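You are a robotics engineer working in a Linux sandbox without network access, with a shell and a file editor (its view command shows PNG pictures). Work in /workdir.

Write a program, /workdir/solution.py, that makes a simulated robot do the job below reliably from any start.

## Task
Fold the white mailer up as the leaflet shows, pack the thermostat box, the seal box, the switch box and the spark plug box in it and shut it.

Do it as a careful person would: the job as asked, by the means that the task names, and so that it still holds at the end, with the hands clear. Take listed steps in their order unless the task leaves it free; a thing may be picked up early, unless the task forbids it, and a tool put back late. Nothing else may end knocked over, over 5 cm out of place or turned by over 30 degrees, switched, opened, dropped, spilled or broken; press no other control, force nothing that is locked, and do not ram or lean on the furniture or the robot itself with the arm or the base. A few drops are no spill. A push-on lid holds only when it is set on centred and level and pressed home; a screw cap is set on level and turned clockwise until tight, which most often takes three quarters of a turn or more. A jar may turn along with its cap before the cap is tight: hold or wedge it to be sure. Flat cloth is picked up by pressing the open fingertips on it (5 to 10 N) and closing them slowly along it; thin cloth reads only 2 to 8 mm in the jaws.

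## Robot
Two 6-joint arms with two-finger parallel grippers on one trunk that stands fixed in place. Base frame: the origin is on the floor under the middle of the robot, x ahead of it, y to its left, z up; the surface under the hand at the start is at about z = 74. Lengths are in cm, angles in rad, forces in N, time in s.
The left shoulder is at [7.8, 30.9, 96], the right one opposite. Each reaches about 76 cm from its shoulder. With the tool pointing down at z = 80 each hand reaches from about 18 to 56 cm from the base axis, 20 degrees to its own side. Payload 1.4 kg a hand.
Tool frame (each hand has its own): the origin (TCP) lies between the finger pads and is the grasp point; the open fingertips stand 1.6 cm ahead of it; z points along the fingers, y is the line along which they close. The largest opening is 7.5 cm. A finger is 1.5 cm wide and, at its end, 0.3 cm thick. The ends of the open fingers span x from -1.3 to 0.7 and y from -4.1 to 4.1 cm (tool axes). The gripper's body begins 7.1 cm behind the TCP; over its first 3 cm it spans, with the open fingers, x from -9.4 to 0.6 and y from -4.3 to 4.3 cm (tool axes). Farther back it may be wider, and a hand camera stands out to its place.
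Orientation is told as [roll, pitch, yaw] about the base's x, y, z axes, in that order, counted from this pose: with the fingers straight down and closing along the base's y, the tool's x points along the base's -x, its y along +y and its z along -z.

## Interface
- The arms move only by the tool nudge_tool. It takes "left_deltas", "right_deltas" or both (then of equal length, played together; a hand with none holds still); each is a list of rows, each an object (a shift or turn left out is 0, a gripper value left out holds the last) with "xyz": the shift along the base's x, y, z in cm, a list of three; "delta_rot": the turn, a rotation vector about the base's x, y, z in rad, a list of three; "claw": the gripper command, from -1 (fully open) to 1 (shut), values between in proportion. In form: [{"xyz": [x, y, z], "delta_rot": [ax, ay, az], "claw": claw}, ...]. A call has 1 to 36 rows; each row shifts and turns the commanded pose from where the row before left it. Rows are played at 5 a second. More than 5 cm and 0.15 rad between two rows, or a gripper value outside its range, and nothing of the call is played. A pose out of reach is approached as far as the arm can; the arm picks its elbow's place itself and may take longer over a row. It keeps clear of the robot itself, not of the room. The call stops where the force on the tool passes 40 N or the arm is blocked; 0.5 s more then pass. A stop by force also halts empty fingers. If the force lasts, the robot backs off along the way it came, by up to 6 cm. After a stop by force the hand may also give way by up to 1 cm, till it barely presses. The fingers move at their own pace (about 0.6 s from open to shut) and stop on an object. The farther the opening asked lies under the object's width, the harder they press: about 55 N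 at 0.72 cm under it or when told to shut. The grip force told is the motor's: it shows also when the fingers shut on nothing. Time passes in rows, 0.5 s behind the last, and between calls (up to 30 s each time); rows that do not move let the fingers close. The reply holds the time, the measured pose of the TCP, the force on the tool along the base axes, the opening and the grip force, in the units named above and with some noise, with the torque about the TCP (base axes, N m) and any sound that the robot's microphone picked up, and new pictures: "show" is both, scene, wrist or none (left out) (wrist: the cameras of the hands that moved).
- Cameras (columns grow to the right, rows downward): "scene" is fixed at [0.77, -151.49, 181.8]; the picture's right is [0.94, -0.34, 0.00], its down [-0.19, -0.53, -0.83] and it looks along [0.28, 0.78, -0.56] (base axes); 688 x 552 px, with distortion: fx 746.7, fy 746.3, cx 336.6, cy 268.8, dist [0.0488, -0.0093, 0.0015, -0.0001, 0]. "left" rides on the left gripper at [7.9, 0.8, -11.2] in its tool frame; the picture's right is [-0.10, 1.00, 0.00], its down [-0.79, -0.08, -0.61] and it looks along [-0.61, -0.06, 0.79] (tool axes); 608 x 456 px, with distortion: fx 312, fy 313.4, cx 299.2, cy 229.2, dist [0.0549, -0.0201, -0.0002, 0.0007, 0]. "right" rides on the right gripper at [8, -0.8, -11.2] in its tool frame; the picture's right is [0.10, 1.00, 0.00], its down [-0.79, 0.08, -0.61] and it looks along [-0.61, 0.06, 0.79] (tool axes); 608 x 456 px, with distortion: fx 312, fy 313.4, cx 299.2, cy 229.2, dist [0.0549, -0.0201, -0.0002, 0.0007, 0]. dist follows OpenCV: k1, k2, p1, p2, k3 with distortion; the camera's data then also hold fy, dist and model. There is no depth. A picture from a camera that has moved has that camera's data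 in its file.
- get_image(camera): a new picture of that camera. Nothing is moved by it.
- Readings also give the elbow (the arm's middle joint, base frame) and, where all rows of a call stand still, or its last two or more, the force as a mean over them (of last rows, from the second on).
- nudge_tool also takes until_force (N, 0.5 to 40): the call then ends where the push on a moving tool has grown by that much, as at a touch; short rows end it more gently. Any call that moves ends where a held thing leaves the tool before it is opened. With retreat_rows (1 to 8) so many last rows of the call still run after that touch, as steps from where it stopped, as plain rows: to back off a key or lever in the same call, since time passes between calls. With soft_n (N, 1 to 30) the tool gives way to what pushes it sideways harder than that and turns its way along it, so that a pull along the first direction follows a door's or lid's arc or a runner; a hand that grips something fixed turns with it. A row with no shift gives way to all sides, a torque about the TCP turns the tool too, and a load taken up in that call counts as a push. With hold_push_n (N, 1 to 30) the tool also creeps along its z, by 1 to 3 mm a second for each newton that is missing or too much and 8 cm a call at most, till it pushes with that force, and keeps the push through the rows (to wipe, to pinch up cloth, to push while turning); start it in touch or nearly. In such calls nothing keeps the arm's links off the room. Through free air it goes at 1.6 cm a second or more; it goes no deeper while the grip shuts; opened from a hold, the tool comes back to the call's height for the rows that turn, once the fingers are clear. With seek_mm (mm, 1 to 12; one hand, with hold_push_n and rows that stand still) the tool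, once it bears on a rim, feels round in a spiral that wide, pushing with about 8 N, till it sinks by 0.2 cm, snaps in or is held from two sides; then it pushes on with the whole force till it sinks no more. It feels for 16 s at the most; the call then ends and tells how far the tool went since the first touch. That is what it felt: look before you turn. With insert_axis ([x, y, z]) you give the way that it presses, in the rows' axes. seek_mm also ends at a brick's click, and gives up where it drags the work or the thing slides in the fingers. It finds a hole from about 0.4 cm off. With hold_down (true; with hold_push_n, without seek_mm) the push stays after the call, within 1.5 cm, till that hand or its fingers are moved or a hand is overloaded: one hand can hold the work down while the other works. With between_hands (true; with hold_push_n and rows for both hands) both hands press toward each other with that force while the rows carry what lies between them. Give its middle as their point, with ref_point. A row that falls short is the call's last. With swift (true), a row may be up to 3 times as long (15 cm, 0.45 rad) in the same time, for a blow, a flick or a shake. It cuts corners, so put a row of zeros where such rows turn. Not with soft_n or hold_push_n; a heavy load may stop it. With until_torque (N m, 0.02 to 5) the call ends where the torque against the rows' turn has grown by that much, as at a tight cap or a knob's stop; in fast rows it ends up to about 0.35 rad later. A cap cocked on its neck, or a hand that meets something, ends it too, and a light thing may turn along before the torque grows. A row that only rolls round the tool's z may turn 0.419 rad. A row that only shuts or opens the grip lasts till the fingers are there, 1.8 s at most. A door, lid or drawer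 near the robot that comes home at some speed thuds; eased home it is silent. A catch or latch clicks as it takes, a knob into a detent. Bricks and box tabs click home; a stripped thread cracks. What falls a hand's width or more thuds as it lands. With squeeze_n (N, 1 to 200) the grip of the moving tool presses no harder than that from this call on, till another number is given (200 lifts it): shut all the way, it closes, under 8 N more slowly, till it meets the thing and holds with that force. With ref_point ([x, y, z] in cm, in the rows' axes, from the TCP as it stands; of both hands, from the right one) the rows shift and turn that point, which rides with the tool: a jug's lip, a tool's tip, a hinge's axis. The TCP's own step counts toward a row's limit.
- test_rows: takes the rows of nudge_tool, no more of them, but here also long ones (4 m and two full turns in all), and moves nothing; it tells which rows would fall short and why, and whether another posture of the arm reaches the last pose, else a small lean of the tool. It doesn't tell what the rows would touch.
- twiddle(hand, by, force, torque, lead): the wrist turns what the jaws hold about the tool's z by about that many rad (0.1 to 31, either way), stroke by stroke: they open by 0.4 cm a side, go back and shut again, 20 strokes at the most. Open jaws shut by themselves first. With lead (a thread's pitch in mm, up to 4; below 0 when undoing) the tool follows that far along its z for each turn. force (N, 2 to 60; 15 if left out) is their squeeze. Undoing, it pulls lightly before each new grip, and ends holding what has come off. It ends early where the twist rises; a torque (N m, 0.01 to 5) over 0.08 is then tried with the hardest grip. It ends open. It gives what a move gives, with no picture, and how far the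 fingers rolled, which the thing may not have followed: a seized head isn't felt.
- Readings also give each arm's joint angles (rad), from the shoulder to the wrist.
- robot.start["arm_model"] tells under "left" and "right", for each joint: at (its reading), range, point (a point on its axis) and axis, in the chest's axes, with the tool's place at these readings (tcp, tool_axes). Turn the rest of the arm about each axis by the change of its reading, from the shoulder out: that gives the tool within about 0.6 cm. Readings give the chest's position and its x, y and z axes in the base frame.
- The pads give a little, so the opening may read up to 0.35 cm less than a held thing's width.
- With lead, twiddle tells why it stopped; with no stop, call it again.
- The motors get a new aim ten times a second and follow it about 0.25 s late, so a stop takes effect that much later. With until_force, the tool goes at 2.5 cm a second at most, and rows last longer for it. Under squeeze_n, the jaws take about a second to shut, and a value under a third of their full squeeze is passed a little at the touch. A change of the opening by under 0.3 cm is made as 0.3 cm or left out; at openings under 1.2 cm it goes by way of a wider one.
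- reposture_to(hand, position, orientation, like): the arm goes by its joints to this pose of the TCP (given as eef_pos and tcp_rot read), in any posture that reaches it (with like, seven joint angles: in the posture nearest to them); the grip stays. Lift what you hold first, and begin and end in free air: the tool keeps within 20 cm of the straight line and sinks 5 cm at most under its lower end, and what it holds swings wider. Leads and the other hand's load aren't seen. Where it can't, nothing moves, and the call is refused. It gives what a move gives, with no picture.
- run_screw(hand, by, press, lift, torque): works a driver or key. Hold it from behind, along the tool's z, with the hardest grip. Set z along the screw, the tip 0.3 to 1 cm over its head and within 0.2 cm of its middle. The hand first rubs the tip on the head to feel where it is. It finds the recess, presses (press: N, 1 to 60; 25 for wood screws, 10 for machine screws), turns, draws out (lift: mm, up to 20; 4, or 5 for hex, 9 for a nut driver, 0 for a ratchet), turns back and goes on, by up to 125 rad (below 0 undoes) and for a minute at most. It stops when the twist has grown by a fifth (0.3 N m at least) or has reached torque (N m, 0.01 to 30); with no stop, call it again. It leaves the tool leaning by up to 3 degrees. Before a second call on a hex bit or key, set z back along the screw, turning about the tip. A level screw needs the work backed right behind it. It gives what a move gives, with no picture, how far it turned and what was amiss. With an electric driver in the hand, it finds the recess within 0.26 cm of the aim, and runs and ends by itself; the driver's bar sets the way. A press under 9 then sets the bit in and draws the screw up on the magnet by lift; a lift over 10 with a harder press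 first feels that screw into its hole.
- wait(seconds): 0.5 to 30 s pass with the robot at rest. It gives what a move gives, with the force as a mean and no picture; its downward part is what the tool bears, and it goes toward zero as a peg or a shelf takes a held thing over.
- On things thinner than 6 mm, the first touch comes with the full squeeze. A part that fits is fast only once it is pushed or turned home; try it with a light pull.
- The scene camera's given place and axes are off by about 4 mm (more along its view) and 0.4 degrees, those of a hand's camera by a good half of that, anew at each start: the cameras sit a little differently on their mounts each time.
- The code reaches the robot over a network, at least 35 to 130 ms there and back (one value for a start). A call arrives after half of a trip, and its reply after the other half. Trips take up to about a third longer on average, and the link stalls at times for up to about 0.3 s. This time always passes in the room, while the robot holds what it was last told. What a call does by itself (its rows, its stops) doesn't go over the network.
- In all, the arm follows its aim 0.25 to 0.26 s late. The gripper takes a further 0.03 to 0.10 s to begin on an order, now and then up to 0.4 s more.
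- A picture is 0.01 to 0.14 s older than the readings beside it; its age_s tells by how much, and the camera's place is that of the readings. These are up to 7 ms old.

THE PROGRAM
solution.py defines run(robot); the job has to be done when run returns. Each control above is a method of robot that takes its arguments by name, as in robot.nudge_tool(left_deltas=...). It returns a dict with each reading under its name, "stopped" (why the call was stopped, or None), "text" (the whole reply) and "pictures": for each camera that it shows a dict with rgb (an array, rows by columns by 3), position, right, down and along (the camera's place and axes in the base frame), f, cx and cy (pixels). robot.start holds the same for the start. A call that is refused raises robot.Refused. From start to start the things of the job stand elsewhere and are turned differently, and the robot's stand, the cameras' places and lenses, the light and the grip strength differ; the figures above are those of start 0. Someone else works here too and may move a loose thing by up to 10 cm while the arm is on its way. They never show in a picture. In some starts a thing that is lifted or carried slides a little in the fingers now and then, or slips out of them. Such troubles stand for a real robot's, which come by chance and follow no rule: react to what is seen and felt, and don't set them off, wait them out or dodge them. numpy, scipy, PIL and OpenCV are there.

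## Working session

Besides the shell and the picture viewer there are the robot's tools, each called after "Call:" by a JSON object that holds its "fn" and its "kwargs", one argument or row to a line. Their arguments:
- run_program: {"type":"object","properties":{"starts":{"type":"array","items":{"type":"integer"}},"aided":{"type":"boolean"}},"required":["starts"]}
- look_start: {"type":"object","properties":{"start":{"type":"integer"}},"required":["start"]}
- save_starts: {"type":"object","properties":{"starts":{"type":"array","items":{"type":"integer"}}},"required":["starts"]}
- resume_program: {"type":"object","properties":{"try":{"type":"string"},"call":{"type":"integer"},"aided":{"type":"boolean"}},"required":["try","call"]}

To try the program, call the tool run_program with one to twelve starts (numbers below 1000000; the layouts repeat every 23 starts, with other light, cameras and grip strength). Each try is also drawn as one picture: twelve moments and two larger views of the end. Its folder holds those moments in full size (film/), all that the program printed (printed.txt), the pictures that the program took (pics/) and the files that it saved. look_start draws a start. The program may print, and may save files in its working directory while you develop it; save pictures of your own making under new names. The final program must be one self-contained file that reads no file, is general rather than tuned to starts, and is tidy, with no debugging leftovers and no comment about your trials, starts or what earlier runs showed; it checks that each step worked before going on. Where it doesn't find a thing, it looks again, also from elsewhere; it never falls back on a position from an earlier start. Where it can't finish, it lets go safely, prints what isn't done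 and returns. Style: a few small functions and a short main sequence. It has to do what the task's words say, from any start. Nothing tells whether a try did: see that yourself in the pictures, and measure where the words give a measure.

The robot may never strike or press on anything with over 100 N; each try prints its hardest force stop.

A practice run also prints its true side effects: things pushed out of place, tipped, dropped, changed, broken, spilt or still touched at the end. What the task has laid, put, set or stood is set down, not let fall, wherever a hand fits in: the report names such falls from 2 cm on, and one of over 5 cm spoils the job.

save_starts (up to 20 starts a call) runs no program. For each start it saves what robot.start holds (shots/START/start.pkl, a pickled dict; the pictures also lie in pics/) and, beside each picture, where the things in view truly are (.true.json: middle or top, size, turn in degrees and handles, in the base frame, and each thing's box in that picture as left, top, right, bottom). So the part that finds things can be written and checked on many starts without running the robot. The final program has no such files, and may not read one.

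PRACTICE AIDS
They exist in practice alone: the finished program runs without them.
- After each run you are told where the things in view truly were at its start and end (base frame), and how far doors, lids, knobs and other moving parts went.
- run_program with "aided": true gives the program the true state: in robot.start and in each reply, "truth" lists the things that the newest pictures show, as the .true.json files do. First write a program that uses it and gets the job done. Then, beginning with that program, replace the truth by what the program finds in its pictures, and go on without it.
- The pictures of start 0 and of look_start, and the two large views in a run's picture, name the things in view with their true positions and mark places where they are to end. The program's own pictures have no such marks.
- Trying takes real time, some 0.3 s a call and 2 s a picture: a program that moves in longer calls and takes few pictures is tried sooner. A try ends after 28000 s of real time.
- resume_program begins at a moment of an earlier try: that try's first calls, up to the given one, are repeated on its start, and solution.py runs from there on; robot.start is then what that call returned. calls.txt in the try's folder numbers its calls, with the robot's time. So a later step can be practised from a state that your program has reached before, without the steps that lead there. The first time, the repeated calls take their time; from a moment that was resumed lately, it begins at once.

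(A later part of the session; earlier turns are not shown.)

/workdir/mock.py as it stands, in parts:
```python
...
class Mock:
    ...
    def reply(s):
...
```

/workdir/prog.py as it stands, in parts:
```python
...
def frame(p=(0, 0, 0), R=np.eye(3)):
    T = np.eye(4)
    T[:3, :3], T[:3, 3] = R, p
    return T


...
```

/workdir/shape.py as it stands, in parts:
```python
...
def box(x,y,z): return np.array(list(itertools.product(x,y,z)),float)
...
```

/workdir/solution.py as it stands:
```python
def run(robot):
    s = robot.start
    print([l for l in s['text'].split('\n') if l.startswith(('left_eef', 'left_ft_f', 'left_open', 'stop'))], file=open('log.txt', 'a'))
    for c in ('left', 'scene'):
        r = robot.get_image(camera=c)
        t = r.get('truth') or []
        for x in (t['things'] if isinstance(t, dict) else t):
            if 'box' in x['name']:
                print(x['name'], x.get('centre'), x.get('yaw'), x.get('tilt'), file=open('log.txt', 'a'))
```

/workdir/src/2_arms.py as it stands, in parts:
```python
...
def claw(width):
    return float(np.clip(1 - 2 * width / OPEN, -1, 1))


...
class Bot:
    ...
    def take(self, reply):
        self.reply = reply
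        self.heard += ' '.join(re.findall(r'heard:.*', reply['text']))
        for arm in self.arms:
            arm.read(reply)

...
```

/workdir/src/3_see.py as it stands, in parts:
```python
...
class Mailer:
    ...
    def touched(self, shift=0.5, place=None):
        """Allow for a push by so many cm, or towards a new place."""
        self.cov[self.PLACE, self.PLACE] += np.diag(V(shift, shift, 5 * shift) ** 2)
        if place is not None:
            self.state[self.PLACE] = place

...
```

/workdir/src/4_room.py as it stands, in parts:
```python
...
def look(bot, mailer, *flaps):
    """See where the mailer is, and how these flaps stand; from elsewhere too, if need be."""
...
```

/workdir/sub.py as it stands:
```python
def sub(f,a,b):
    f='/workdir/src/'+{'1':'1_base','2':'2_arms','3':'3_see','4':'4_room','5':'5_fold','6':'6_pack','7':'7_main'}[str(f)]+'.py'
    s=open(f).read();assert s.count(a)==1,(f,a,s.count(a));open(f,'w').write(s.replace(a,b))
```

```bash
cd /workdir && cat src/3_see.py
```

```text
# ---------------------------------------------------------------- seeing

def turning(axis, point):
    """How a unit turn moves [x, y, z, 1]."""
    K = np.cross(np.eye(3), axis)
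    return np.c_[K, -K @ point]


def sliding(axis):
    return np.c_[np.zeros((3, 3)), axis]


def grown(mask):
    return cv2.dilate(np.uint8(mask), np.ones((7, 7))) > 0


def rim(faces, eye, spacing):
    """Points on the silhouette of convex faces, the outward normals there and each one's face."""
    points, normals, owners, cones = [], [], [], []
    for k, face in enumerate(faces):
        ends = np.roll(face, -1, 0)
        inward = np.cross(face - eye, ends - eye)
        inward *= np.sign(inward[0] @ (face.mean(0) - eye)) / np.linalg.norm(inward, axis=1)[:, None]
        counts = np.rint(np.linalg.norm(ends - face, axis=1) / spacing).astype(int)
        shares = np.concatenate([(np.arange(n) + 0.5) / max(n, 1) for n in counts])[:, None]
        points.append(np.repeat(face, counts, 0) + shares * np.repeat(ends - face, counts, 0))
        normals.append(-np.repeat(inward, counts, 0))
        owners.append(np.full(len(shares), k))
        cones.append(inward)
    points, normals, owners = map(np.concatenate, (points, normals, owners))

    def covered(P):
        return np.any([((P - eye) @ cone.T > 0).all(1) for cone in cones], 0)

    keep = covered(points - 0.25 * normals) & ~covered(points + 0.25 * normals)
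    return points[keep], normals[keep], owners[keep]


class View:
    """A hand camera's picture as two tints, counted from the table's, with the hands blanked out."""

    def __init__(self, arm, picture):
        self.arm, self.q, self.terms = arm, arm.q, arm.error_terms(arm.q)
        self.f = picture['f']
        self.lens = V(picture['f'], picture['fy']), V(picture['cx'], picture['cy']), picture['dist']
        rgb = cv2.GaussianBlur(np.asarray(picture['rgb'], np.float32), (0, 0), 0.8)
        r, g, b = rgb.transpose(2, 0, 1)
        blue, green, light = (b - r) / (b + r + 10), (2 * g - r - b) / (2 * g + r + b + 20), rgb.max(2)
        height, width = self.shape = light.shape
        gripper = np.percentile(light[-height // 15:, width // 3:-width // 3], 95)
        usual = np.median(light[:height // 2])
        dark = (light < min(1.3 * gripper, 0.6 * usual)) & (blue < 0.15) & (abs(green) < 0.09)
        self.brightness = np.log(light + 5)
        self.locate(arm.errors)
        if arm.table_tint is None:
            table = self.table(35, 65, 50) & ~grown(dark)
            table &= blue < np.percentile(blue[table], 15) + 0.03
            arm.table_tint = np.median(blue[table]), np.median(green[table])
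        blue, self.green = blue - arm.table_tint[0], green - arm.table_tint[1]
        shadow = (cv2.blur(blue, (5, 5)) < 0.05) & (light > 0.27 * usual)
        hidden = grown(cv2.morphologyEx(np.uint8(dark & ~shadow), cv2.MORPH_OPEN, np.ones((5, 5))))
        stuff = np.clip((np.hypot(blue - 0.01, 1.3 * self.green) - 0.03) / 0.09, 0, 1)
        self.stuff = np.where(hidden, np.nan, cv2.morphologyEx(stuff, cv2.MORPH_CLOSE, np.ones((3, 3))))
        self.blue = np.where(hidden, np.nan, blue)
        printed = grown((self.blue > 0.33) | (abs(self.green) > 0.08))
        self.card = np.where(printed, np.nan, np.clip((self.blue - 0.01) / 0.11, -0.1, 1.2))

    def locate(self, errors, wobble=np.zeros(6)):
        """Place the camera; returns how each error would move what it sees."""
        T, points, axes = self.arm.chain(self.q + (errors[:3] * self.terms).sum(0))
        shift = (errors[3] + wobble) * V(0.1, 0.1, 0.1, 0.001, 0.001, 0.001)
        self.pose = T @ self.arm.mount @ frame(shift[:3], rotation(shift[3:]))
        self.eye = self.pose[:3, 3]
        joints = np.array([turning(axis, point) for axis, point in zip(axes, points)])
        mount = [0.1 * sliding(axis) for axis in self.pose[:3, :3].T]
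        mount += [0.001 * turning(axis, self.eye) for axis in self.pose[:3, :3].T]
        return -np.concatenate([*(self.terms[:, :, None, None] * joints), mount])

    def pixels(self, points):
        focal, centre, (k1, k2, p1, p2, _) = self.lens
        P = tf(inv(self.pose), points)
        x, y = np.moveaxis(np.clip(P[..., :2] / np.maximum(P[..., 2:], 1e-3), -1.5, 1.5), -1, 0)
        rr = x * x + y * y
        gain = 1 + k1 * rr + k2 * rr * rr
        u = centre[0] + focal[0] * (x * gain + 2 * p1 * x * y + p2 * (rr + 2 * x * x))
        v = centre[1] + focal[1] * (y * gain + 2 * p2 * x * y + p1 * (rr + 2 * y * y))
        return np.stack([u, v], -1).astype(np.float32)

    def sample(self, image, points):
        """The image's values at an array of rows of points; nan where they are not seen."""
        return cv2.remap(image, self.pixels(points), None, cv2.INTER_LINEAR,
                         borderMode=cv2.BORDER_CONSTANT, borderValue=np.nan)

    def cover(self, faces):
        mask = np.zeros(self.shape, np.uint8)
        for face in faces:
            cv2.fillConvexPoly(mask, np.rint(self.pixels(face)).astype(np.int32), 1)
        return mask > 0

    def table(self, near, far, side):
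        return self.cover([V([x, y, TABLE], [x + 10, y, TABLE], [x + 10, y + 20, TABLE], [x, y + 20, TABLE])
                           for x in range(near, far, 10) for y in range(-side, side, 20)])

    def agreement(self, faces):
        """How much more card than table these faces cover, in square cm at 40 cm."""
        card = self.card[self.cover(faces) & self.table(20, 80, 70)]
        return np.nansum(np.clip(2 * card - 1, -1, 1)) * (40 / self.f) ** 2

    def ground(self, pixel, height):
        """The point at a height over the table that a pixel shows."""
        focal, centre, distortion = self.lens
        x, y = cv2.undistortPoints(((pixel - centre) / focal)[None], np.eye(3), V(*distortion)).ravel()
        ray = self.pose[:3, :3] @ V(x, y, 1)
        return self.eye + ray * (TABLE + height - self.eye[2]) / min(ray[2], -1e-3)

    def outline(self, faces, spacing):
        """The part of a silhouette that stands against the table or the floor."""
        points, normals, owners = rim(faces, self.eye, spacing)
        rays = points - self.eye
        behind = self.eye + rays * (TABLE - self.eye[2]) / np.minimum(rays[:, 2:], -1e-3)
        keep = (behind[:, 0] < 80) & (np.abs(behind[:, 1]) < 70)
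        return points[keep], normals[keep], owners[keep]

    def search(self, image, shape, place, reach, step, turns, spacing):
        """The score and the place (x, y, yaw) at which a shape's outline best parts the image."""
        line = np.arange(-round(reach / step), round(reach / step) + 1) * step
        shifts = np.array([(x, y, 0) for x in line for y in line])
        best = 0.0, place
        for turn in turns:
            points, normals, _ = self.outline(shape(place + V(0, 0, turn), self.eye), spacing)
            if len(points):
                points, across = points + shifts[:, None], max(0.8 * step, 0.2) * normals
                contrast = self.sample(image, points - across) - self.sample(image, points + across)
                scores = np.nansum(contrast, 1) / (0.5 * np.isfinite(contrast).sum(1) + 0.5 * len(normals))
                scores *= 1 - 0.05 * np.linalg.norm(shifts, axis=1) / reach - 0.02 * abs(turn) / max(turns)
                k = scores.argmax()
                if scores[k] > best[0]:
                    best = scores[k], place + shifts[k] + V(0, 0, turn)
        return best

    def edges(self, points, across, reach):
        """How many steps along across the card ends, whether it does, and whether that is in view."""
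        steps = np.arange(-int(reach.max()) - 3, int(reach.max()) + 4)
        card = self.sample(self.card, points[:, None] + steps[:, None] * across[:, None])
        drop, steps = card[:, :-4] - card[:, 4:], steps[2:-2]
        seen = np.isfinite(drop[:, len(steps) // 2])
        drop, far = np.nan_to_num(drop), np.abs(steps) / reach[:, None]
        k = np.clip((drop * (1 - 0.4 * far ** 2) * (far <= 1)).argmax(1), 1, len(steps) - 2)
        before, peak, after = (drop[np.arange(len(k)), k + i] for i in (-1, 0, 1))
        fine = np.clip(0.5 * (after - before) / np.maximum(2 * peak - before - after, 1e-3), -1, 1)
        return steps[k] + fine, seen & (peak > 0.2) & (np.minimum(before, after) > 0), seen


class Mailer:
    """The mailer's place and crease angles, estimated together with the errors of both arms.

    The frame is mirrored as needed, so that the side being worked on is the +x side.
    """

    ERRORS = np.r_[np.zeros(6), 0, 0.7, 0.9, 4, 1.5, 0, np.full(6, -1.3), np.zeros(6)]
    SPREAD = np.r_[15, 15, 15, 20, 20, 40, 0.01, 0.6, 0.7, 3, 2, 2, np.full(6, 1.2), 2, 2, 2, 4, 4, 4]
    WOBBLE = V(0.5, 0.5, 0.5, 1.5, 1.5, 1.5)
    PLACE, ANGLES = slice(48, 51), slice(51, -6)

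    def __init__(self, arms):
        self.arms, self.mirror, self.locked_sides = arms, WORLD, 0
        self.angle, self.doubt = dict.fromkeys(FLAPS, 0.0), dict.fromkeys(FLAPS, 0.2)
        self.cov = np.diag(np.r_[self.SPREAD, self.SPREAD, 100, 100, 100] ** 2)
        self.adopt(np.r_[self.ERRORS, self.ERRORS, 45, 0, 0])

    def adopt(self, state):
        self.state = state[:51]
        for arm, errors in zip(self.arms, state[:48].reshape(2, 4, 6)):
            arm.errors = errors

    @property
    def place(self):
        return self.state[self.PLACE]

    @property
    def pose(self):
        return planar(*self.place) @ self.mirror

    def crease(self, name):
        return self.pose @ crease(name, folded(self.angle))

    def face(self, direction):
        """Let the frame's +x point this way."""
        if self.pose[:3, 0] @ direction < 0:
            self.mirror, swap = self.mirror @ MIRROR, str.maketrans('+-', '-+')
            self.angle, self.doubt = ({name: table[name.translate(swap)] for name in FLAPS}
                                      for table in (self.angle, self.doubt))

    def expect(self, angles, doubt=5):
        self.angle.update(angles)
        self.doubt.update(dict.fromkeys(angles, doubt))

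    def touched(self, shift=0.5, place=None):
        """Allow for a push by so many cm, or towards a new place."""
        self.cov[self.PLACE, self.PLACE] += np.diag(V(shift, shift, 5 * shift) ** 2)
        if place is not None:
            self.state[self.PLACE] = place

    def faces(self, place, eye, angles=None):
        """Of each panel, the side that is turned to the eye."""
        pose, faces = planar(*place) @ self.mirror, []
        for name, T in folded(angles or self.angle).items():
            z = THICK * (tf(inv(pose @ T), eye)[2] > THICK / 2)
            faces.append(tf(pose @ T, [(x, y, z) for x, y in PANELS[name][3]]))
        return faces

    def motions(self, view, state):
        """Place the camera; returns how each unknown would move the panels in its view."""
        index = self.arms.index(view.arm)
        camera = view.locate(state[:48].reshape(2, 4, 6)[index], state[-6:])
        pose = planar(*state[self.PLACE]) @ self.mirror
        places = folded(dict(zip(FLAPS, state[self.ANGLES])))
        creases = [pose @ crease(name, places) for name in FLAPS]
        return np.concatenate([
            camera * (index == 0), camera * (index == 1),
            [sliding(V(1, 0, 0)), sliding(V(0, 1, 0)), turning(V(0, 0, D), pose[:3, 3])],
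            [turning(np.cross(C[:3, 0], C[:3, 2]) * D, C[:3, 3]) for C in creases], camera[-6:]])

    def fit(self, view, place, cov):
        """Fit the outline, from this place on: the share of it that is found, the state and its covariance."""
        doubts = V(*(self.doubt[name] for name in FLAPS))
        prior = np.r_[self.state, [self.angle[name] for name in FLAPS], np.zeros(6)]
        known = np.linalg.inv(block_diag(cov, np.diag(np.r_[doubts, self.WOBBLE] ** 2)))
        moves = np.array([[panel in carried_by(name) for name in FLAPS] for panel in PANELS])
        state = prior.copy()
        state[self.PLACE] = place
        for radius in (14, 12, 10, 8, 6, 5, 4, 3, 3, 3):
            motions = self.motions(view, state)
            faces = self.faces(state[self.PLACE], view.eye, dict(zip(FLAPS, state[self.ANGLES])))
            points, normals, owners = view.outline(faces, 0.4)
            if len(points) < 40:
                return 0, None, None
            unit = np.maximum(np.linalg.norm(points - view.eye, axis=1) / view.f, 0.07)[:, None]
            J = np.einsum('ni,kij,nj->nk', normals / unit, motions, np.c_[points, np.ones(len(points))])
            J[:, self.ANGLES] *= moves[owners]
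            loose = np.linalg.norm(J[:, self.ANGLES] * doubts, axis=1)
            reach = np.minimum(radius + loose * (radius - 3) / 6, 40)
            offsets, found, seen = view.edges(points, normals * unit, reach)
            weighted = J.T * (found / (1 + (3 * offsets / reach) ** 2) / 2 ** 2)
            information = known + weighted @ J
            state = state + np.linalg.solve(information, weighted @ offsets - known @ (state - prior))
        share = (found & (np.abs(offsets) < 2)).sum() / (seen.sum() + 20)
        return share, state, np.linalg.inv(information)

    def update(self, view):
        """Correct the estimate by a view; looks farther round if the mailer is not where it was."""
        share, state, cov = self.fit(view, self.place, self.cov)
        if share < 0.6:
            view.locate(view.arm.errors)
            lost = self.cov[48, 48] > 20 ** 2
            reach, turns = (26, range(-180, 181, 10)) if lost else (12, range(-30, 31, 6))
            place = view.search(view.card, self.faces, self.place, reach, 2, turns, 1.2)[1]
            place = view.search(view.card, self.faces, place, 2, 0.7, range(-8, 9, 2), 1.0)[1]
            here, there = (view.agreement(self.faces(p, view.eye)) for p in (self.place, place))
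            far = self.fit(view, place, self.cov + np.diag(np.r_[np.zeros(48), 1e3, 1e3, 1e5]))
            if far[0] > max(share + 0.12, 0.5) and there > here:
                share, state, cov = far
        if share < 0.4:
            return False
        self.adopt(state)
        self.cov = cov[:51, :51]
        self.angle = dict(zip(FLAPS, state[self.ANGLES]))
        return True

    def missing(self, view):
        """Whether the view shows bare table where the mailer should be."""
        view.locate(view.arm.errors)
        card = view.card[view.cover(self.faces(self.place, view.eye)) & view.table(20, 80, 70)]
        return np.sum(card < 0.12) > 0.14 * len(card)

    def judge(self, views, flap):
        """Give up the expected angle of a flap if another one explains both the areas and the edges better."""
        def area(option):
            return sum(view.agreement(self.faces(self.place, view.eye, expected | option)) for view in views)

        def edges(option):
            self.angle = expected | option
            return sum(self.fit(view, self.place, self.cov)[0] for view in views)

        expected, options = self.angle, [{flap: angle} for angle in range(-70, 121, 10)]
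        if flap == '+outer':
            options += [option | {'+top': 5, '+inner': 5} for option in options]
        least = area({}) + 6
        best = max([{}, *(option for option in options if area(option) > least)], key=edges)
        self.angle = expected
        self.expect(best, 8)
        return bool(best)

    def ear_is_in(self, view, ear):
        """Whether the free edges of a folded ear show; it stands darker than the flat card behind it."""
        wall = PANELS[ear][0]
        lines = [np.r_[np.linspace((9.6, 5.4 + d, 0), (12.6, 5.4 + d, 0), 7),
                       np.linspace((13.3 - d, 6, 0), (13.3 - d, 8.2, 0), 7)] * V(1, 1 if wall == 'back' else -1, 1)
                 for d in (0.2, -0.2)]

        def shows(angle, lean):
            T = self.pose @ folded(self.angle | {ear: angle, wall: self.angle[wall] + lean})[ear]
            inside, outside = view.sample(view.brightness, tf(T, lines))
            return np.mean(outside - inside > 0.105) > 0.8

        view.locate(view.arm.errors)
        return any(shows(angle, lean) for angle in range(65, 106, 5) for lean in range(-10, 11, 2))

    def see(self, views, flaps=()):
        found = any([self.update(view) for view in views])
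        if any([self.judge(views, flap) for flap in flaps]):
            found = any([self.update(view) for view in views])
        return found


class Box:
    """One of the things to pack: its size as it stands, its tint, and its place (x, y, yaw)."""

    def __init__(self, name, size, tinted, spot, lean=38):
        self.name, self.tinted, self.spot, self.lean = name, tinted, spot, lean
        self.size = self.flat = length, width, height = V(*size)
        self.on_edge, on_end = V(height, length, width), V(height, width, length)
        self.stances = [self.flat] + [size for size in (self.on_edge, on_end) if size[2] > height]
        self.radius, self.place = np.hypot(length, width) / 2, V(0, 0, 0)

    @property
    def tipped(self):
        return self.size is not self.flat

    @property
    def period(self):
        """The turn after which it looks the same."""
        return 90 if abs(self.size[0] - self.size[1]) < 0.5 else 180

    def faces(self, place, eye=None):
        corners = [(x, y, z) for x in (-0.5, 0.5) for y in (-0.5, 0.5) for z in (0, 1)]
        corners = tf(planar(*place), corners * self.size)
        sides = (0, 1, 3, 2), (4, 5, 7, 6), (0, 1, 5, 4), (2, 3, 7, 6), (1, 3, 7, 5)
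        return [corners[list(side)] for side in sides]

    def patches(self, view, height):
        """Middles of the patches of this box's tint, at a height over the table."""
        mask = cv2.morphologyEx(self.tinted(view.blue, view.green).astype(np.uint8), cv2.MORPH_CLOSE, np.ones((9, 9)))
        _, _, stats, middles = cv2.connectedComponentsWithStats(mask)
        return [view.ground(middle, height) for middle, area in zip(middles[1:], stats[1:, 4]) if area > 60]

    def near(self, view):
        """Whether its tint shows at its place, as it does even if the box leans on something."""
        return any(np.linalg.norm(p[:2] - self.place[:2]) < self.radius for p in self.patches(view, self.size[2]))

    def find(self, views, least=0.56, stances=None):
        """Take the place on the table, and the stance, in which the box's outline fits best, if any."""
        best = least, None, self.size
        for size, view in itertools.product(stances or [self.size], views):
            self.size = size
            view.locate(view.arm.errors)
            for x, y, _ in self.patches(view, 0.7 * self.size[2]):
                if 15 < x < 76 and abs(y) < 62:
                    _, place = view.search(view.stuff, self.faces, V(x, y, 0), 2.5, 0.5, range(-90, 91, 10), 0.6)
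                    found = view.search(view.stuff, self.faces, place, 0.6, 0.12, range(-8, 9, 2), 0.3)
                    best = max(best, (*found, size), key=lambda option: option[0])
        _, place, self.size = best
        if place is None:
            return False
        self.place = place + V(0, 0, self.period * round((self.place[2] - place[2]) / self.period))
        return True
```

```bash
cd /workdir && sed -n 75,200p src/6_pack.py; cat src/7_main.py; head -30 dev.py
```

```text
    work_from(mailer, holder)
    take_tuck(bot, mailer, holder)
    work_from(mailer, arm)
    fold_in(bot, mailer, arm, '+wing', 16, 3.7, lambda share: aim(168 - 38 * share, 62, 14 - 10 * share), -22, 170)
    work_from(mailer, holder)
    leave_tuck(bot, mailer, holder)
    work_from(mailer, arm)
    look(bot, mailer, '+wing')
    return mailer.angle['+wing'] > 92 - 6 * bot.retrying


def fold_tuck(bot, mailer, arm):
    work_from(mailer, arm)
    take_tuck(bot, mailer, arm)
    brace(bot, mailer, bot.other(arm))
    bot.move(arm, *[tuck_grip(mailer, tuck=t, lid=-11 * t / 94, push=(0, 0, -4), twist=(14, 0, 0))
                    for t in (30, 45, 60, 75, 85, 94)], speed=10)
    bot.wait(2)
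    mailer.expect({'tuck': 54, 'lid': 0}, 6)
    bot.move(arm, tuck_grip(mailer, tuck=75), tuck_grip(mailer), speed=12)
    leave_tuck(bot, mailer, arm)
    unbrace(bot, mailer, bot.other(arm))
    mailer.touched()
    look(bot, mailer, 'tuck')
    return mailer.angle['tuck'] > 40


def corner_grip(pose, lid, tuck, out, clear):
    """One fingertip on the tuck flap, so far out from its crease, and the other so far clear of the lid."""
    places, tilt = folded({'back': 90, 'lid': lid, 'tuck': tuck}), Rx(np.clip(0.46 * lid - 1, 0, 24))
    p, across = tf(places['tuck'], (0, 20.91 + out, 0)), tilt[:, 1]
    span = -(tf(inv(places['lid']), p)[2] + clear) / (places['lid'][:3, 2] @ across)
    push = Rx(lid) @ V(0, -2 * (clear < 0.5), 0)
    return Step(pose, p + span * across, tilt @ aim(180, 28), push, w=min(span, OPEN), finger=-1)


def shut(bot, mailer, arm, boxes):
    """Bring the lid down with the tuck flap bent in, feed that behind the front wall and press."""
    other = bot.other(arm)
    work_from(mailer, arm)

    def pose():
        return mailer.pose @ frame([0, -0.4, -0.3])

    def lid():
        return min(mailer.angle['lid'] + mailer.angle['back'] - 90, 55)

    def first(away):
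        return corner_grip(pose() @ frame(Rx(lid() / 2) @ V(0, 0, away)), lid(), 55, 2.4, 2.2)

    def pads(y, z, tilt, width, press, finger=1):
        return Step(pose(), V(0, y, z), Rx(tilt) @ aim(180, 28), V(0, 0, -press), width, finger, rows=3)

    def follow(steps):
        behind = backstop(mailer, other, 5.8)
        for step in np.repeat(steps, 2):
            bot.firmly({arm: [step], other: [behind]}, speed=5, squeeze_n=25)
        arm.bias = np.zeros(6)
        if arm.tip(arm.q)[2, 3] > arm.tip(arm.goal)[2, 3] + 1.4:
            raise Stuck('the lid does not come down')

    brace(bot, mailer, other)
    approach(bot, mailer, arm, lambda: first(5))
    bot.move(arm, first(3.5), first(2), speed=10, free=True)
    bend = [corner_grip(pose(), lid() + more, tuck, out, clear)
            for more, tuck, out, clear in ((0, 75, 2.3, 2.1), (1, 98, 2.3, 2), (3, 114, 2.8, 1.5), (4, 114, 3.4, 0.8))]
    down = [corner_grip(pose(), angle, 110.5 + angle / 12, 3.6, 0.3)
            for angle in (10, 22, 34, 44, 52, 58) if angle >= lid() + 3]
    feed = [pads(-4.2, 7.1, 20, 4.2, 2), pads(-4.4, 6.9, 17, 3.7, 3), pads(-5.9, 7, 8, 5.2, 3), pads(-6.5, 6, 3, 5.2, 4)]
    follow(bend[:3])
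    follow(bend[3:] + down + feed)
    other.bias = np.zeros(6)
    presses = [pads(-1.3, 6.1, 3, 5.2, press, -1) for press in (8, 15, 15, 0)]
    bot.move(arm, *presses, lifted(presses[-1], 9), speed=4, squeeze_n=200)
    unbrace(bot, mailer, other)
    mailer.touched()
    mailer.expect({'lid': 90, 'tuck': 90}, 3)
    bot.wait(3)
    views = look(bot, mailer, 'lid', 'tuck')
    return mailer.angle['lid'] > 85 and mailer.angle['tuck'] > 75 and not any(shows(views, mailer, box) for box in boxes)
# ---------------------------------------------------------------- the job

def let_go(bot, arm):
    """Put back a box that is held, or let go of the card, and draw the hand back along its fingers."""
    arm.bias = np.zeros(6)
    bot.move(arm, here(arm), rest=0)
    if arm.taken_at is not None:
        rise(bot, [arm], 9.5)
        set_down(bot, arm, arm.taken_at)
    elif arm.opening > 0.1:
        release(bot, arm, 2)
    tip = arm.tip(arm.goal)
    for back in (16, 12, 8, 4):
        away = Step(WORLD, tf(tip, [0, 0, -back]) + V(0, 0, back / 8), tip[:3, :3])
        if away.T[2, 3] < TABLE + 27 and arm.ik(away.T, arm.goal) is not None:
            return bot.move(arm, away, speed=8, rest=0)


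def back_off(bot):
    """The hand that was at work leaves first, while the other still holds."""
    for arm in (bot.busy, bot.other(bot.busy)):
        with suppress(Stuck):
            let_go(bot, arm)


def put_in_place(bot, mailer, boxes):
    """Bring the mailer back if it has been moved, in the way that its state allows."""
    def off(place):
        return np.any(V(*gap(planar(*place), planar(*mailer.place))) > (2.8, 9 * D))

    if max(mailer.angle['+outer'], mailer.angle['-outer']) > 70:
        if off(TRAY) and mailer.angle['lid'] < 30:
            mirror = mailer.mirror
            work_from(mailer, bot.right)
            take_front(bot, mailer, bot.left)
            leave_front(bot, mailer, bot.left)
            mailer.face((planar(*mailer.place) @ mirror)[:3, 0])
            look(bot, mailer)
    elif off(work_place(mailer)) and mailer.angle['back'] < 35:
        position(bot, mailer, boxes)
    elif off(work_place(mailer)) and mailer.angle['front'] < 70:
        arm = arms_of(bot, mailer.pose[:3, 1])[0]
        mailer.face(V(-1, 0, 0))
        take_tuck(bot, mailer, arm)
        bot.move(arm, here(arm), rest=0)
        mailer.touched(1, work_place(mailer))
        bot.move(arm, tuck_grip(mailer), speed=6)
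        leave_tuck(bot, mailer, arm)
        look(bot, mailer)


def attempt(bot, mailer, boxes, step, *arguments):
    """Repeat a step until it tells that it worked."""
    trouble = 'it did not come out right'
    for count in range(6):
        bot.retrying = count > 0
        try:
            if step not in (survey, position):
                put_in_place(bot, mailer, boxes)
            if step(bot, mailer, *arguments) in (None, True):
                return
        except Stuck as error:
            trouble = error
            back_off(bot)
            mailer.touched(1)
            look(bot, mailer)
    raise Stuck(trouble)


def other_side(bot, mailer):
    mailer.face(-mailer.pose[:3, 0])


def the_boxes():
    return [
        Box('thermostat box', (5.6, 5.2, 2.6), lambda blue, green: blue > 0.45, (3.5, 3.5, 0.9, 0.3)),
        Box('switch box', (5.8, 3.2, 2.6), lambda blue, green: (green < -0.14) & (blue < -0.1), (3, 3, 0.8, 0.3)),
        Box('seal box', (6, 4, 1.8), lambda blue, green: (green > 0.13) & (blue > 0), (4.3, 4.3, 1, 2.9)),
        Box('spark plug box', (8.5, 2.3, 2.3), lambda blue, green: (blue < -0.25) & (green > 0.06), (2.9, 2.1, 0.7, 2.9), 20)]


def job(bot, boxes):
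    return [('find the mailer', survey), ('make room', position, boxes),
            ('fold the back wall', fold_back), ('fold the front wall', fold_front),
            ('fold the first side', fold_side, 1), ('turn to the other side', other_side),
            ('fold the second side', fold_side, 2),
            *[(f'pack the {box.name}', pack, box) for box in boxes],
            ('fold the left wing', fold_wing, bot.left), ('fold the right wing', fold_wing, bot.right),
            ('fold the tuck flap', fold_tuck, bot.left), ('shut the lid', shut, bot.left, boxes)]


def run(robot):
    bot, boxes = Bot(robot), the_boxes()
    mailer, steps = Mailer(bot.arms), job(bot, boxes)
    try:
        while steps:
            attempt(bot, mailer, boxes, *steps[0][1:])
            steps.pop(0)
    except (Stuck, robot.Refused) as error:
        back_off(bot)
        print(f'Stopped: {error}. Not done:', ', '.join(step[0] for step in steps))


# ======== development wrapper
import sys, pickle, base64, zlib, time as _time, traceback
np.set_printoptions(precision=2, suppress=True, linewidth=200)
RESUME = None
STOP = ''
DEV = {}
SHORT = {'front wall':'F','back wall':'B','lid':'Lid','tuck flap':'T','front ear':'fe','back ear':'be','outer wall':'o','wall top':'t','inner wall':'i','lid wing':'w'}
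MINE = {'front':'F','back':'B','lid':'Lid','tuck':'T','front ear':'fe','back ear':'be','outer':'o','top':'t','inner':'i','wing':'w'}
def log(*a):
    with open('log.txt', 'a') as f: print(*a, file=f)
def where():
    f = sys._getframe(); o = []
    while f:
        if f.f_code.co_filename == where.__code__.co_filename and f.f_lineno < log.__code__.co_firstlineno and f.f_code.co_name not in ('send','move','both','play','run','attempt','firmly','view','see','<listcomp>','<lambda>','update'):
            o.append('%s:%d' % (f.f_code.co_name, f.f_lineno))
        f = f.f_back
    return '>'.join(o[::-1])
class Counted:
    def __init__(s, robot):
        s.r = robot; s.n = 0; s.Refused = robot.Refused; s.start = robot.start; s.T = {}; s.shown = {}; s.clock = 0; s.note(robot.start)
    def note(s, r):
        t = r.get('truth') or []; s.fresh = set()
        for x in (t['things'] if isinstance(t, dict) else t):
            n = x['name']
            if 'now' in x and n.startswith('white'):
                n = n[13:]; pre = ''
                if n.startswith(('left', 'right')): pre = n[0].upper(); n = n.split(' ', 1)[1]
                s.T[pre + SHORT[n]] = x['now']; s.fresh.add(pre + SHORT[n])
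```

```bash
cd /workdir && (time EVERY=0 python3 mock.py 0,4,9,15) 2>&1 | tail -40
```

```text
   park thermostat box -> [61.3 17.5  8. ] 
   not ok fold the first side
   not ok fold the second side
   park seal box -> [ 56.7  28.8 -98. ] in pack
   not ok fold the left wing
   not ok fold the right wing
   not ok shut the lid
start 0 time 707 calls 323 pics 113 place [ 40.5   0.  -90. ]
   park switch box -> [ 37.8 -31.7 127. ] 
   park seal box -> [ 36.1  10.7 -91. ] 
   park thermostat box -> [40.1 29.8 40. ] 
FAIL make room the spark plug box stands on edge ['position:1095', 'make_room:1059', 'park:1039', 'pick:961']
start 4 time 161 calls 63 pics 46 place [  39.2   -2.6 -181.7]
   park switch box -> [ 40.7 -30.8  60. ] 
   park thermostat box -> [ 35.1  28.5 165. ] 
   park seal box -> [ 52.8  32.2 -61. ] 
FAIL make room the spark plug box stands on edge ['position:1095', 'make_room:1059', 'park:1039', 'pick:961']
start 9 time 169 calls 71 pics 50 place [  39.5   -3.  -181.7]
   park switch box -> [ 34.5 -24.8  -8. ] 
   park spark plug box -> [ 31.8 -14.1  59. ] 
   park seal box -> [  38.9   37.2 -101. ] 
   not ok fold the first side
   not ok fold the second side
   not ok fold the left wing
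   not ok fold the right wing
   not ok shut the lid
start 15 time 726 calls 333 pics 118 place [ 40.5   0.  -90. ]

real	0m24.789s
user	0m24.800s
sys	0m0.076s
```

```bash
cd /workdir && ls runs | tail -30; grep -h "pick:" runs/07[0-7]*/log.txt 2>/dev/null | grep -v "box \|see " | grep "grip" | sed -E 's/.*o([0-9]+\.[0-9]+) \|.*/\1/' | sort -n | uniq -c | awk '{printf "%s:%s ",$2,$1}'
```

```text
071_start1023
071_start1025
071_start1027
071_start1029
071_start1032
071_start1034
072_start1025
072_start1027
073_start1027
074_start1027
075_start1025
076_start1021
076_start1025
076_start1027
076_start50
076_start54
076_start60
077_start1027
077_start50
077_start60
077_start72
077_start79
078_start1104
078_start1105
078_start1106
078_start1107
078_start1108
078_start1109
079_start1108
080_start1108
0.00:1 0.04:1 2.24:5 2.25:2 2.27:4 3.12:4 3.13:3 3.90:3 3.95:1 5.12:1 5.13:1 5.16:1 5.54:4 5.69:1 5.70:2 5.73:1 5.87:2 5.88:1 5.90:3 5.91:2 
```

```bash
cd /workdir && cat src/2_arms.py
```

```text
# ---------------------------------------------------------------- the arms

JOINTS = [0, 1, 3, 4, 5, 6]
STIFFNESS = 100 * V(80, 80, 80, 10, 10, 10)  # N cm / rad
TIP = V(0.15, 0, 1.6)
OPEN = 7.5


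def camera_frame(picture):
    axes = np.array([picture['right'], picture['down'], picture['along']]).T
    return frame(picture['position'], Rotation.from_matrix(axes).as_matrix())


class Arm:
    """Kinematics of one arm, with its errors, its softness and its friction."""

    def __init__(self, start, name):
        model = start['arm_model'][name]
        chest = frame(start['chest position'], np.array(start['chest axes']).T)
        self.name = name
        self.own = FLOOR @ np.diag([1, 1 if name == 'right' else -1, 1, 1])  # the arm is at -y
        self.at = np.array(model['at'])[JOINTS]
        self.low, self.high = np.array(model['range'])[JOINTS].T
        self.points = tf(chest, np.array(model['point'])[JOINTS])
        self.axes = np.array(model['axis'])[JOINTS] @ chest[:3, :3].T
        self.axes /= np.linalg.norm(self.axes, axis=1)[:, None]
        tool = Rotation.from_matrix(chest[:3, :3] @ np.array(model['tool_axes']).T).as_matrix()
        self.tool = frame(tf(chest, model['tcp']), tool)
        self.mount = inv(self.tool) @ camera_frame(start['pictures'][name])
        self.errors = np.zeros((4, 6))  # joint offsets, sag, backlash, camera mount
        self.friction = np.array([[-7, -26, -15, -18, -13, -13], [5, 19, 16, 10, 12, 11]]) / 1000
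        self.q = self.goal = self.ordered = self.at  # joints as read, as wanted and as commanded
        self.backlash = self.running = self.travelled = self.bias = self.wrench = np.zeros(6)
        self.command, self.claw, self.load = self.tool, -1.0, 0.0
        self.opening, self.in_step, self.table_tint = OPEN, True, None
        self.taken_at = None  # where the box in the fingers was taken

    def chain(self, q):
        """Tool pose, and a point and the axis of each joint."""
        R, t, points, axes = np.eye(3), np.zeros(3), [], []
        for point, axis, angle in zip(self.points, self.axes, q - self.at):
            points.append(R @ point + t)
            axes.append(R @ axis)
            turn = rotation(axis * angle)
            t, R = t + R @ (point - turn @ point), R @ turn
        return frame(t, R) @ self.tool, np.array(points), np.array(axes)

    def error_terms(self, q):
        """What a unit of offset, of sag and of backlash adds to each joint angle."""
        T, P, A = self.chain(q)
        centres = np.array([(P[1] + P[2]) / 2, (P[2] + P[3]) / 2, *P[3:], tf(T, [-4, 0, -9])])
        masses = V(1.2, 0.9, 0.35, 0.4, 0.4, 0.6) * (V(2, 3, 3, 4, 5, 6) > np.arange(6)[:, None])
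        levers = (masses @ centres - masses.sum(1)[:, None] * P) / 100
        torques = 9.81 * (A[:, 1] * levers[:, 0] - A[:, 0] * levers[:, 1])
        return np.array([np.ones(6), torques, self.backlash]) / 1000

    def tip(self, q):
        """True pose of the point between the fingertips."""
        return self.chain(q + (self.errors[:3] * self.error_terms(q)).sum(0))[0] @ frame(TIP)

    def jacobian(self, q):
        T, points, axes = self.chain(q)
        return np.vstack([np.cross(axes, tf(T, TIP) - points).T, axes.T])

    def compliance(self):
        J = self.jacobian(self.q)[:3]
        return (J / STIFFNESS) @ J.T

    def ik(self, T, q, slack=0.12):
        """Joint angles near q that bring the fingertips to T, leaning by slack (rad) at most; or None."""
        weights, low, high = V(0.2, 0.2, 0.2, 1, 1, 1), self.low + 0.04, self.high - 0.04
        for _ in range(40):
            now = self.tip(q)
            error = np.r_[T[:3, 3] - now[:3, 3], rotvec(T[:3, :3] @ now[:3, :3].T)] * weights
            J, free = self.jacobian(q) * weights[:, None], np.ones(6, bool)
            for _ in range(2):
                step = np.linalg.solve((J * free).T @ (J * free) + 1e-3 * np.eye(6), (J * free).T @ error)
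                free &= np.where(step > 0, q < high, q > low)
            if np.abs(step).max() < 1e-4:
                break
            q = np.clip(q + step * min(1, 0.4 / np.abs(step).max()), low, high)
        return q if np.all(V(*gap(self.tip(q), T)) < (0.3, slack)) else None

    def solve(self, T, slack=0.12):
        bearing = -self.bearing(T[:3, 3]) * D
        for seed in [self.goal] + [V(bearing, 0.5, 1.4, 1, 1.57, roll) for roll in (0, -1.6, 1.6)]:
            q = self.ik(T, seed, slack)
            if q is not None:
                return q
        return None

    def bearing(self, p):
        return np.arctan2(p[1] - self.points[0, 1], p[0] - self.points[0, 0]) / D

    def held_up(self):
        """How far the fingertips are above their goal."""
        return (self.tip(self.q) - self.tip(self.goal))[2, 3]

    def read(self, reply):
        q = np.array(reply[self.name + '_joint angles'])[JOINTS]
        self.backlash = np.clip(self.backlash + (q - self.q) / 0.004, -1, 1)
        self.q, self.opening = q, reply[self.name + '_opening']

    def order(self, q, wrench):
        """The command that holds the soft joints at q against their friction and a load."""
        back, forth = self.friction
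        lag = (forth + back + self.running * (forth - back)) / 2
        spring = self.jacobian(q).T @ wrench / STIFFNESS
        return np.clip(q + lag + spring + self.bias, self.low + 0.005, self.high - 0.005)

    def learn_friction(self):
        for j in np.flatnonzero((np.abs(self.travelled) > 0.004) & (np.abs(self.running) == 1)):
            way = int(self.running[j] > 0), j
            self.friction[way] += 0.6 * np.clip(self.ordered[j] - self.q[j] - self.friction[way], -0.01, 0.01)


def claw(width):
    return float(np.clip(1 - 2 * width / OPEN, -1, 1))


class Step:
    """A pose of the fingertips and what they press with, in a frame that may be mirrored.

    finger (1 or -1) puts that one pad at p; ask is an opening to order in place of w;
    along is the direction in which the arm's own, adapted load acts.
    """

    def __init__(self, base, p, R, push=(0, 0, 0), w=None, finger=0, ask=None, rows=1,
                 twist=(0, 0, 0), along=(0, 0, 0)):
        hand, axes = handedness(base), base[:3, :3]
        pad = R @ V(0, finger * (w or 0) / 2, 0)
        self.T = base @ frame(p - pad, R) @ np.diag([1, hand, 1, 1])
        self.wrench = np.r_[axes @ push, hand * axes @ (np.cross(pad, push) + twist)]
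        self.w, self.rows, self.along = w if ask is None else ask, rows, axes @ along


def lifted(step, dz):
    return Step(WORLD, step.T[:3, 3] + V(0, 0, dz), step.T[:3, :3], w=step.w)


def here(arm, **options):
    T = arm.tip(arm.goal)
    return Step(WORLD, T[:3, 3], T[:3, :3], **options)


class Bot:
    """Plays fingertip paths on the two arms."""

    def __init__(self, robot):
        self.robot = robot
        self.left, self.right = self.arms = [Arm(robot.start, name) for name in ('left', 'right')]
        self.heard, self.retrying, self.busy, self.obstacles = '', False, self.left, []
        self.take(robot.start)

    def other(self, arm):
        return self.left if arm is self.right else self.right

    def take(self, reply):
        self.reply = reply
        self.heard += ' '.join(re.findall(r'heard:.*', reply['text']))
        for arm in self.arms:
            arm.read(reply)

    def travel(self, goals, speed=18):
        """Go through free air by the joints."""
        plans = {}
        for arm, step in goals.items():
            q = arm.solve(step.T)
            if q is None:
                raise Stuck('a pose is out of reach')
            self.regain(arm)
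            rows = max(gap(arm.tip(arm.goal), step.T)[0] / speed / 0.2, np.abs(q - arm.goal).max() / 0.12)
            end = np.r_[q, step.wrench, arm.claw if step.w is None else claw(step.w)]
            plans[arm] = np.linspace(np.r_[arm.goal, arm.wrench, arm.claw], end, int(rows) + 3)
        self.play(plans)

    def regain(self, arm):
        """A stop leaves the commanded pose only roughly known: set it anew."""
        with suppress(self.robot.Refused):
            if not arm.in_step:
                self.take(self.robot.reposture_to(
                    hand=arm.name, position=list(arm.command[:3, 3]), like=self.reply[arm.name + '_joint angles'],
                    orientation=list(Rotation.from_matrix(arm.command[:3, :3] @ DOWN).as_euler('xyz'))))
                arm.in_step = True

    def plan(self, arm, steps, speed):
        """Rows of joint angles, wrench and claw along straight lines."""
        T, q = arm.tip(arm.goal), arm.goal
        rows = [np.r_[q, arm.wrench, arm.claw]]
        for step in steps:
            distance, angle = gap(T, step.T)
            count = max(step.rows, int(np.ceil(max(distance, angle * 22) / (speed * 0.2))))
            first = rows[-1][6:]
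            last = np.r_[step.wrench + np.r_[arm.load * step.along, 0, 0, 0],
                         first[-1] if step.w is None else claw(step.w)]
            for share in np.arange(1, count + 1) / count:
                q = arm.ik(between(T, step.T, share), q)
                if q is None:
                    raise Stuck('a pose is out of reach')
                rows.append(np.r_[q, first + (last - first) * share])
            T = step.T
        return np.array(rows)

    def both(self, moves, speed=3, **options):
        self.play({arm: self.plan(arm, steps, speed) for arm, steps in moves.items()}, **options)

    def move(self, arm, *steps, free=False, **options):
        """free tells that nothing is touched, so what the arm lags is friction."""
        self.both({arm: steps}, **options)
        if free:
            arm.learn_friction()

    def firmly(self, moves, most=10, **options):
        """Move, and make up for what the arms gave way with up to so many newtons."""
        self.both(moves, **options)
        for arm in moves:
            error = arm.goal - arm.q
            arm.running = np.where(np.abs(error) > 0.003, np.sign(error), arm.running)
            bias = arm.bias + 0.7 * error
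            force = np.linalg.solve(arm.compliance(), arm.jacobian(arm.q)[:3] @ bias)
            arm.bias = bias * most / max(most, np.linalg.norm(force))

    def play(self, plans, rest=1, **options):
        count = max(len(plan) for plan in plans.values())
        orders = {}
        for arm, plan in plans.items():
            times = np.linspace(0, len(plan) - 1, count)
            plan = np.stack([np.interp(times, np.arange(len(plan)), column) for column in plan.T], 1)
            Q, rows = plan[:, :6], []
            for k in range(1, count):
                change = np.clip((Q[min(k + 1, count - 1)] - Q[k - 1]) / 0.0015, -1, 1)
                arm.running = np.clip(arm.running + change, -1, 1)
                rows.append((arm.order(Q[k], plan[k, 6:12]), plan[k, 12]))
            orders[arm] = rows + rows[-1:] * rest
            arm.goal, arm.travelled, arm.wrench = Q[-1], Q[-1] - Q[max(0, count - 5)], plan[-1, 6:12]
            arm.ordered, arm.claw = rows[-1]
        self.send(orders, **options)

    def send(self, orders, **options):
        """Turn joint commands into calls of at most 36 rows."""
        self.busy = next(iter(orders))
        done, count = 0, len(orders[self.busy])
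        while done < count:
            rows, sources = {arm: [] for arm in orders}, []
            while done < count:
                poses = {arm: arm.chain(order[done][0])[0] for arm, order in orders.items()}
                parts = 1 + int(max(np.max(V(*gap(arm.command, T)) / V(4.8, 0.145)) for arm, T in poses.items()))
                if len(sources) + parts > 36:
                    break
                for arm, T in poses.items():
                    rows[arm] += parts * [{
                        'xyz': list((T - arm.command)[:3, 3] / parts), 'claw': float(orders[arm][done][1]),
                        'delta_rot': list(rotvec(T[:3, :3] @ arm.command[:3, :3].T) / parts)}]
                    arm.command = T
                sources += parts * [done]
                done += 1
            self.take(self.robot.nudge_tool(**{arm.name + '_deltas': rows[arm] for arm in rows}, **options))
            if self.reply['stopped'] or 'out of reach' in self.reply['text']:
                done = sources[self.stopped_row() - 1]
                for arm in self.arms:
                    orders.setdefault(arm, count * [(arm.ordered, arm.claw)])

    def stopped_row(self):
        """Take over the poses after a stop; only card slipping off the fingers is harmless."""
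        why = self.reply['stopped'] or 'the arm fell short'
        for arm in self.arms:
            turn = Rotation.from_euler('xyz', self.reply[arm.name + '_tcp_rot']).as_matrix()
            arm.command, arm.in_step = frame(self.reply[arm.name + '_eef_pos'], turn @ DOWN), False
        slipped = 'left the tool' in why
        if slipped and not any(arm.taken_at for arm in self.arms):
            return int(re.search(r'row (\d+)', why).group(1))
        for arm in self.arms:
            arm.taken_at = None if slipped else arm.taken_at
            arm.goal = arm.ordered = arm.q
            arm.wrench = arm.bias = np.zeros(6)
        raise Stuck(why)

    def settle(self, arm):
        """Nudge the joints that friction has left short of their goal."""
        for _ in range(4):
            error = arm.goal - arm.q
            short = np.abs(error) > V(1.5, 1.5, 2.5, 5, 5, 10) / 1000
            if not short.any():
                return
            arm.running = np.where(short, np.sign(error), 0)
            arm.ordered = arm.order(np.where(short, arm.goal, arm.q), arm.wrench)
            self.send({arm: 3 * [(arm.ordered, arm.claw)]})
            for j in np.flatnonzero(short):
                arm.friction[int(error[j] > 0), j] += 0.7 * np.clip(arm.goal[j] - arm.q[j], -0.01, 0.01)

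    def grip(self, arm, width, squeeze=200):
        arm.claw = claw(width)
        self.send({arm: 2 * [(arm.ordered, arm.claw)]}, squeeze_n=squeeze)

    def wait(self, seconds):
        self.take(self.robot.wait(seconds=seconds))

    def view(self, arm):
        return View(arm, self.robot.get_image(camera=arm.name)['pictures'][arm.name])
```

```bash
cd /workdir && cat > e16.py <<'E'
from sub import sub
sub(4,"if not box.tipped and width > box.flat[2] and abs(arm.opening - box.flat[2]) < 0.25:","if not box.tipped and abs(arm.opening - box.flat[2]) < 0.25 < width - box.flat[2]:")
sub(4,"""    if abs(arm.opening - width) > 0.8:
""","""    if abs(arm.opening - width) > 0.8:
        box.size = box.flat
""")
E
python3 e16.py && ./build && (time EVERY=0 python3 mock.py 0,1,2,3,4,5,6,7,8,9,10,11,12,13,14,15,16,17,18,19,20,21,22) 2>&1 | grep -v "not ok\|park" | tail -40; STOP='fold the back' ./build dev; sed -n 128,140p runs/078_start1108/calls.txt | cut -c1-150; sed -n 48,60p runs/079_start1108/calls.txt | cut -c1-150
```

```text
start 0 time 707 calls 323 pics 113 place [ 40.5   0.  -90. ]
start 1 time 761 calls 351 pics 127 place [ 40.5   0.  -90. ]
start 2 time 697 calls 323 pics 113 place [ 40.5   0.  -90. ]
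start 3 time 762 calls 351 pics 127 place [ 40.5   0.  -90. ]
start 4 time 750 calls 343 pics 123 place [ 40.5   0.  -90. ]
start 5 time 735 calls 341 pics 122 place [ 40.5   0.  -90. ]
start 6 time 718 calls 331 pics 117 place [ 40.5   0.  -90. ]
start 7 time 745 calls 342 pics 122 place [ 40.5   0.  -90. ]
start 8 time 743 calls 343 pics 123 place [ 40.5   0.  -90. ]
start 9 time 756 calls 351 pics 127 place [ 40.5   0.  -90. ]
start 10 time 740 calls 341 pics 122 place [ 40.5   0.  -90. ]
start 11 time 742 calls 341 pics 122 place [ 40.5   0.  -90. ]
start 12 time 684 calls 313 pics 108 place [ 40.5   0.  -90. ]
start 13 time 723 calls 331 pics 117 place [ 40.5   0.  -90. ]
start 14 time 700 calls 323 pics 113 place [ 40.5   0.  -90. ]
start 15 time 726 calls 333 pics 118 place [ 40.5   0.  -90. ]
start 16 time 758 calls 351 pics 127 place [ 40.5   0.  -90. ]
start 17 time 740 calls 343 pics 123 place [ 40.5   0.  -90. ]
start 18 time 680 calls 313 pics 108 place [ 40.5   0.  -90. ]
start 19 time 721 calls 333 pics 118 place [ 40.5   0.  -90. ]
start 20 time 724 calls 333 pics 118 place [ 40.5   0.  -90. ]
start 21 time 707 calls 323 pics 113 place [ 40.5   0.  -90. ]
start 22 time 749 calls 343 pics 123 place [ 40.5   0.  -90. ]

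real	3m37.006s
user	3m36.424s
sys	0m0.127s
128 204.4 s nudge_tool
129 205.6 s nudge_tool
130 206.8 s nudge_tool
131 212.7 s nudge_tool
132 213.5 s nudge_tool
133 216.6 s nudge_tool
134 217.4 s nudge_tool
135 221.0 s nudge_tool
136 221.1 s get_image
137 221.3 s get_image
138 223.9 s nudge_tool
139 224.0 s get_image
140 224.1 s get_image
48 86.3 s nudge_tool
49 89.9 s nudge_tool
50 90.0 s get_image
51 90.2 s get_image
52 93.1 s nudge_tool
53 93.2 s get_image
54 93.4 s get_image
55 97.4 s nudge_tool
56 97.5 s get_image
57 100.0 s nudge_tool
58 102.0 s nudge_tool
59 103.3 s nudge_tool
60 109.5 s nudge_tool
```

```bash
cd /workdir && cut -c1-220 probe.py | head -40; ls runs/078_start1108 runs/079_start1108 shots | head -80 | tr '\n' ' '; cat x3.py | head -30 | cut -c1-200
```

```text
def run(robot):
    s = robot.start
    print([l for l in s['text'].split('\n') if l.startswith(('left_eef', 'left_ft_f', 'left_open', 'stop'))], file=open('log.txt', 'a'))
    for c in ('left', 'scene'):
        r = robot.get_image(camera=c)
        t = r.get('truth') or []
        for x in (t['things'] if isinstance(t, dict) else t):
            if 'box' in x['name']:
                print(x['name'], x.get('centre'), x.get('yaw'), x.get('tilt'), file=open('log.txt', 'a'))
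runs/078_start1108: calls.txt film film.png pics printed.txt solution.py  runs/079_start1108: calls.txt ck00.pkl ck01.pkl ck02.pkl film film.png log.txt pics printed.txt solution.py views.pkl  shots: 0 1 10 101 11 12 124 13 14 147 15 16 17 170 18 19 2 20 21 22 23 24 25 3 32 4 5 55 6 7 78 8 9 
_fold_in = fold_in
def fold_in(bot, mailer, arm, flap, *a):
    if 'ear' in flap:
        bot.travel({arm: Step(mailer.pose, V(24, 0, 7), aim(180, 55), w=4)})
        mailer.update(bot.view(arm))
    return _fold_in(bot, mailer, arm, flap, *a)
```

```bash
cd /workdir && cat > x4.py <<'E'

_job2 = job
def job(bot, boxes):
    steps = _job2(bot, boxes)
    bot.take(bot.robot.r.start)
    for arm in bot.arms:
        turn = Rotation.from_euler('xyz', bot.reply[arm.name + '_tcp_rot']).as_matrix()
        arm.command, arm.in_step = frame(bot.reply[arm.name + '_eef_pos'], turn @ DOWN), False
        arm.goal = arm.ordered = arm.q; arm.wrench = arm.bias = np.zeros(6); arm.claw = claw(arm.opening)
    DEV['mailer'].touched(10)
    look(bot, DEV['mailer'])
    return steps
E
EXTRA=x4.py STOP='fold the back' CK=runs/079_start1108/ck01.pkl ./build dev; cat S | head -20
```

```text
calls [33]
#!/bin/bash
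# ./S run : summary of each start
for d in runs/$1_start*; do echo "== $d $(grep -o '^[0-9]* t[0-9]*' $d/log.txt | tail -1) peels $(grep -c 'peel:[0-9]*>wait' $d/log.txt) drags $(grep -c 'drag:[0-9]*>approach:[0-9]*>travel' $d/log.txt)"; grep -E '^(##|STUCK|NOT OK|  JUDGE|CRASH|END|STOPPED)|see . .* NO err|>>' $d/log.txt | grep -v "heard: click'\]$" | awk '/^##/{h=$0;next}{if(h)print h;h="";print}' | sed -E 's/ [LR]\([^|]*\|//; s/ cpu [0-9.]+//' | cut -c1-${W:-200} | head -${N:-14}; done
```

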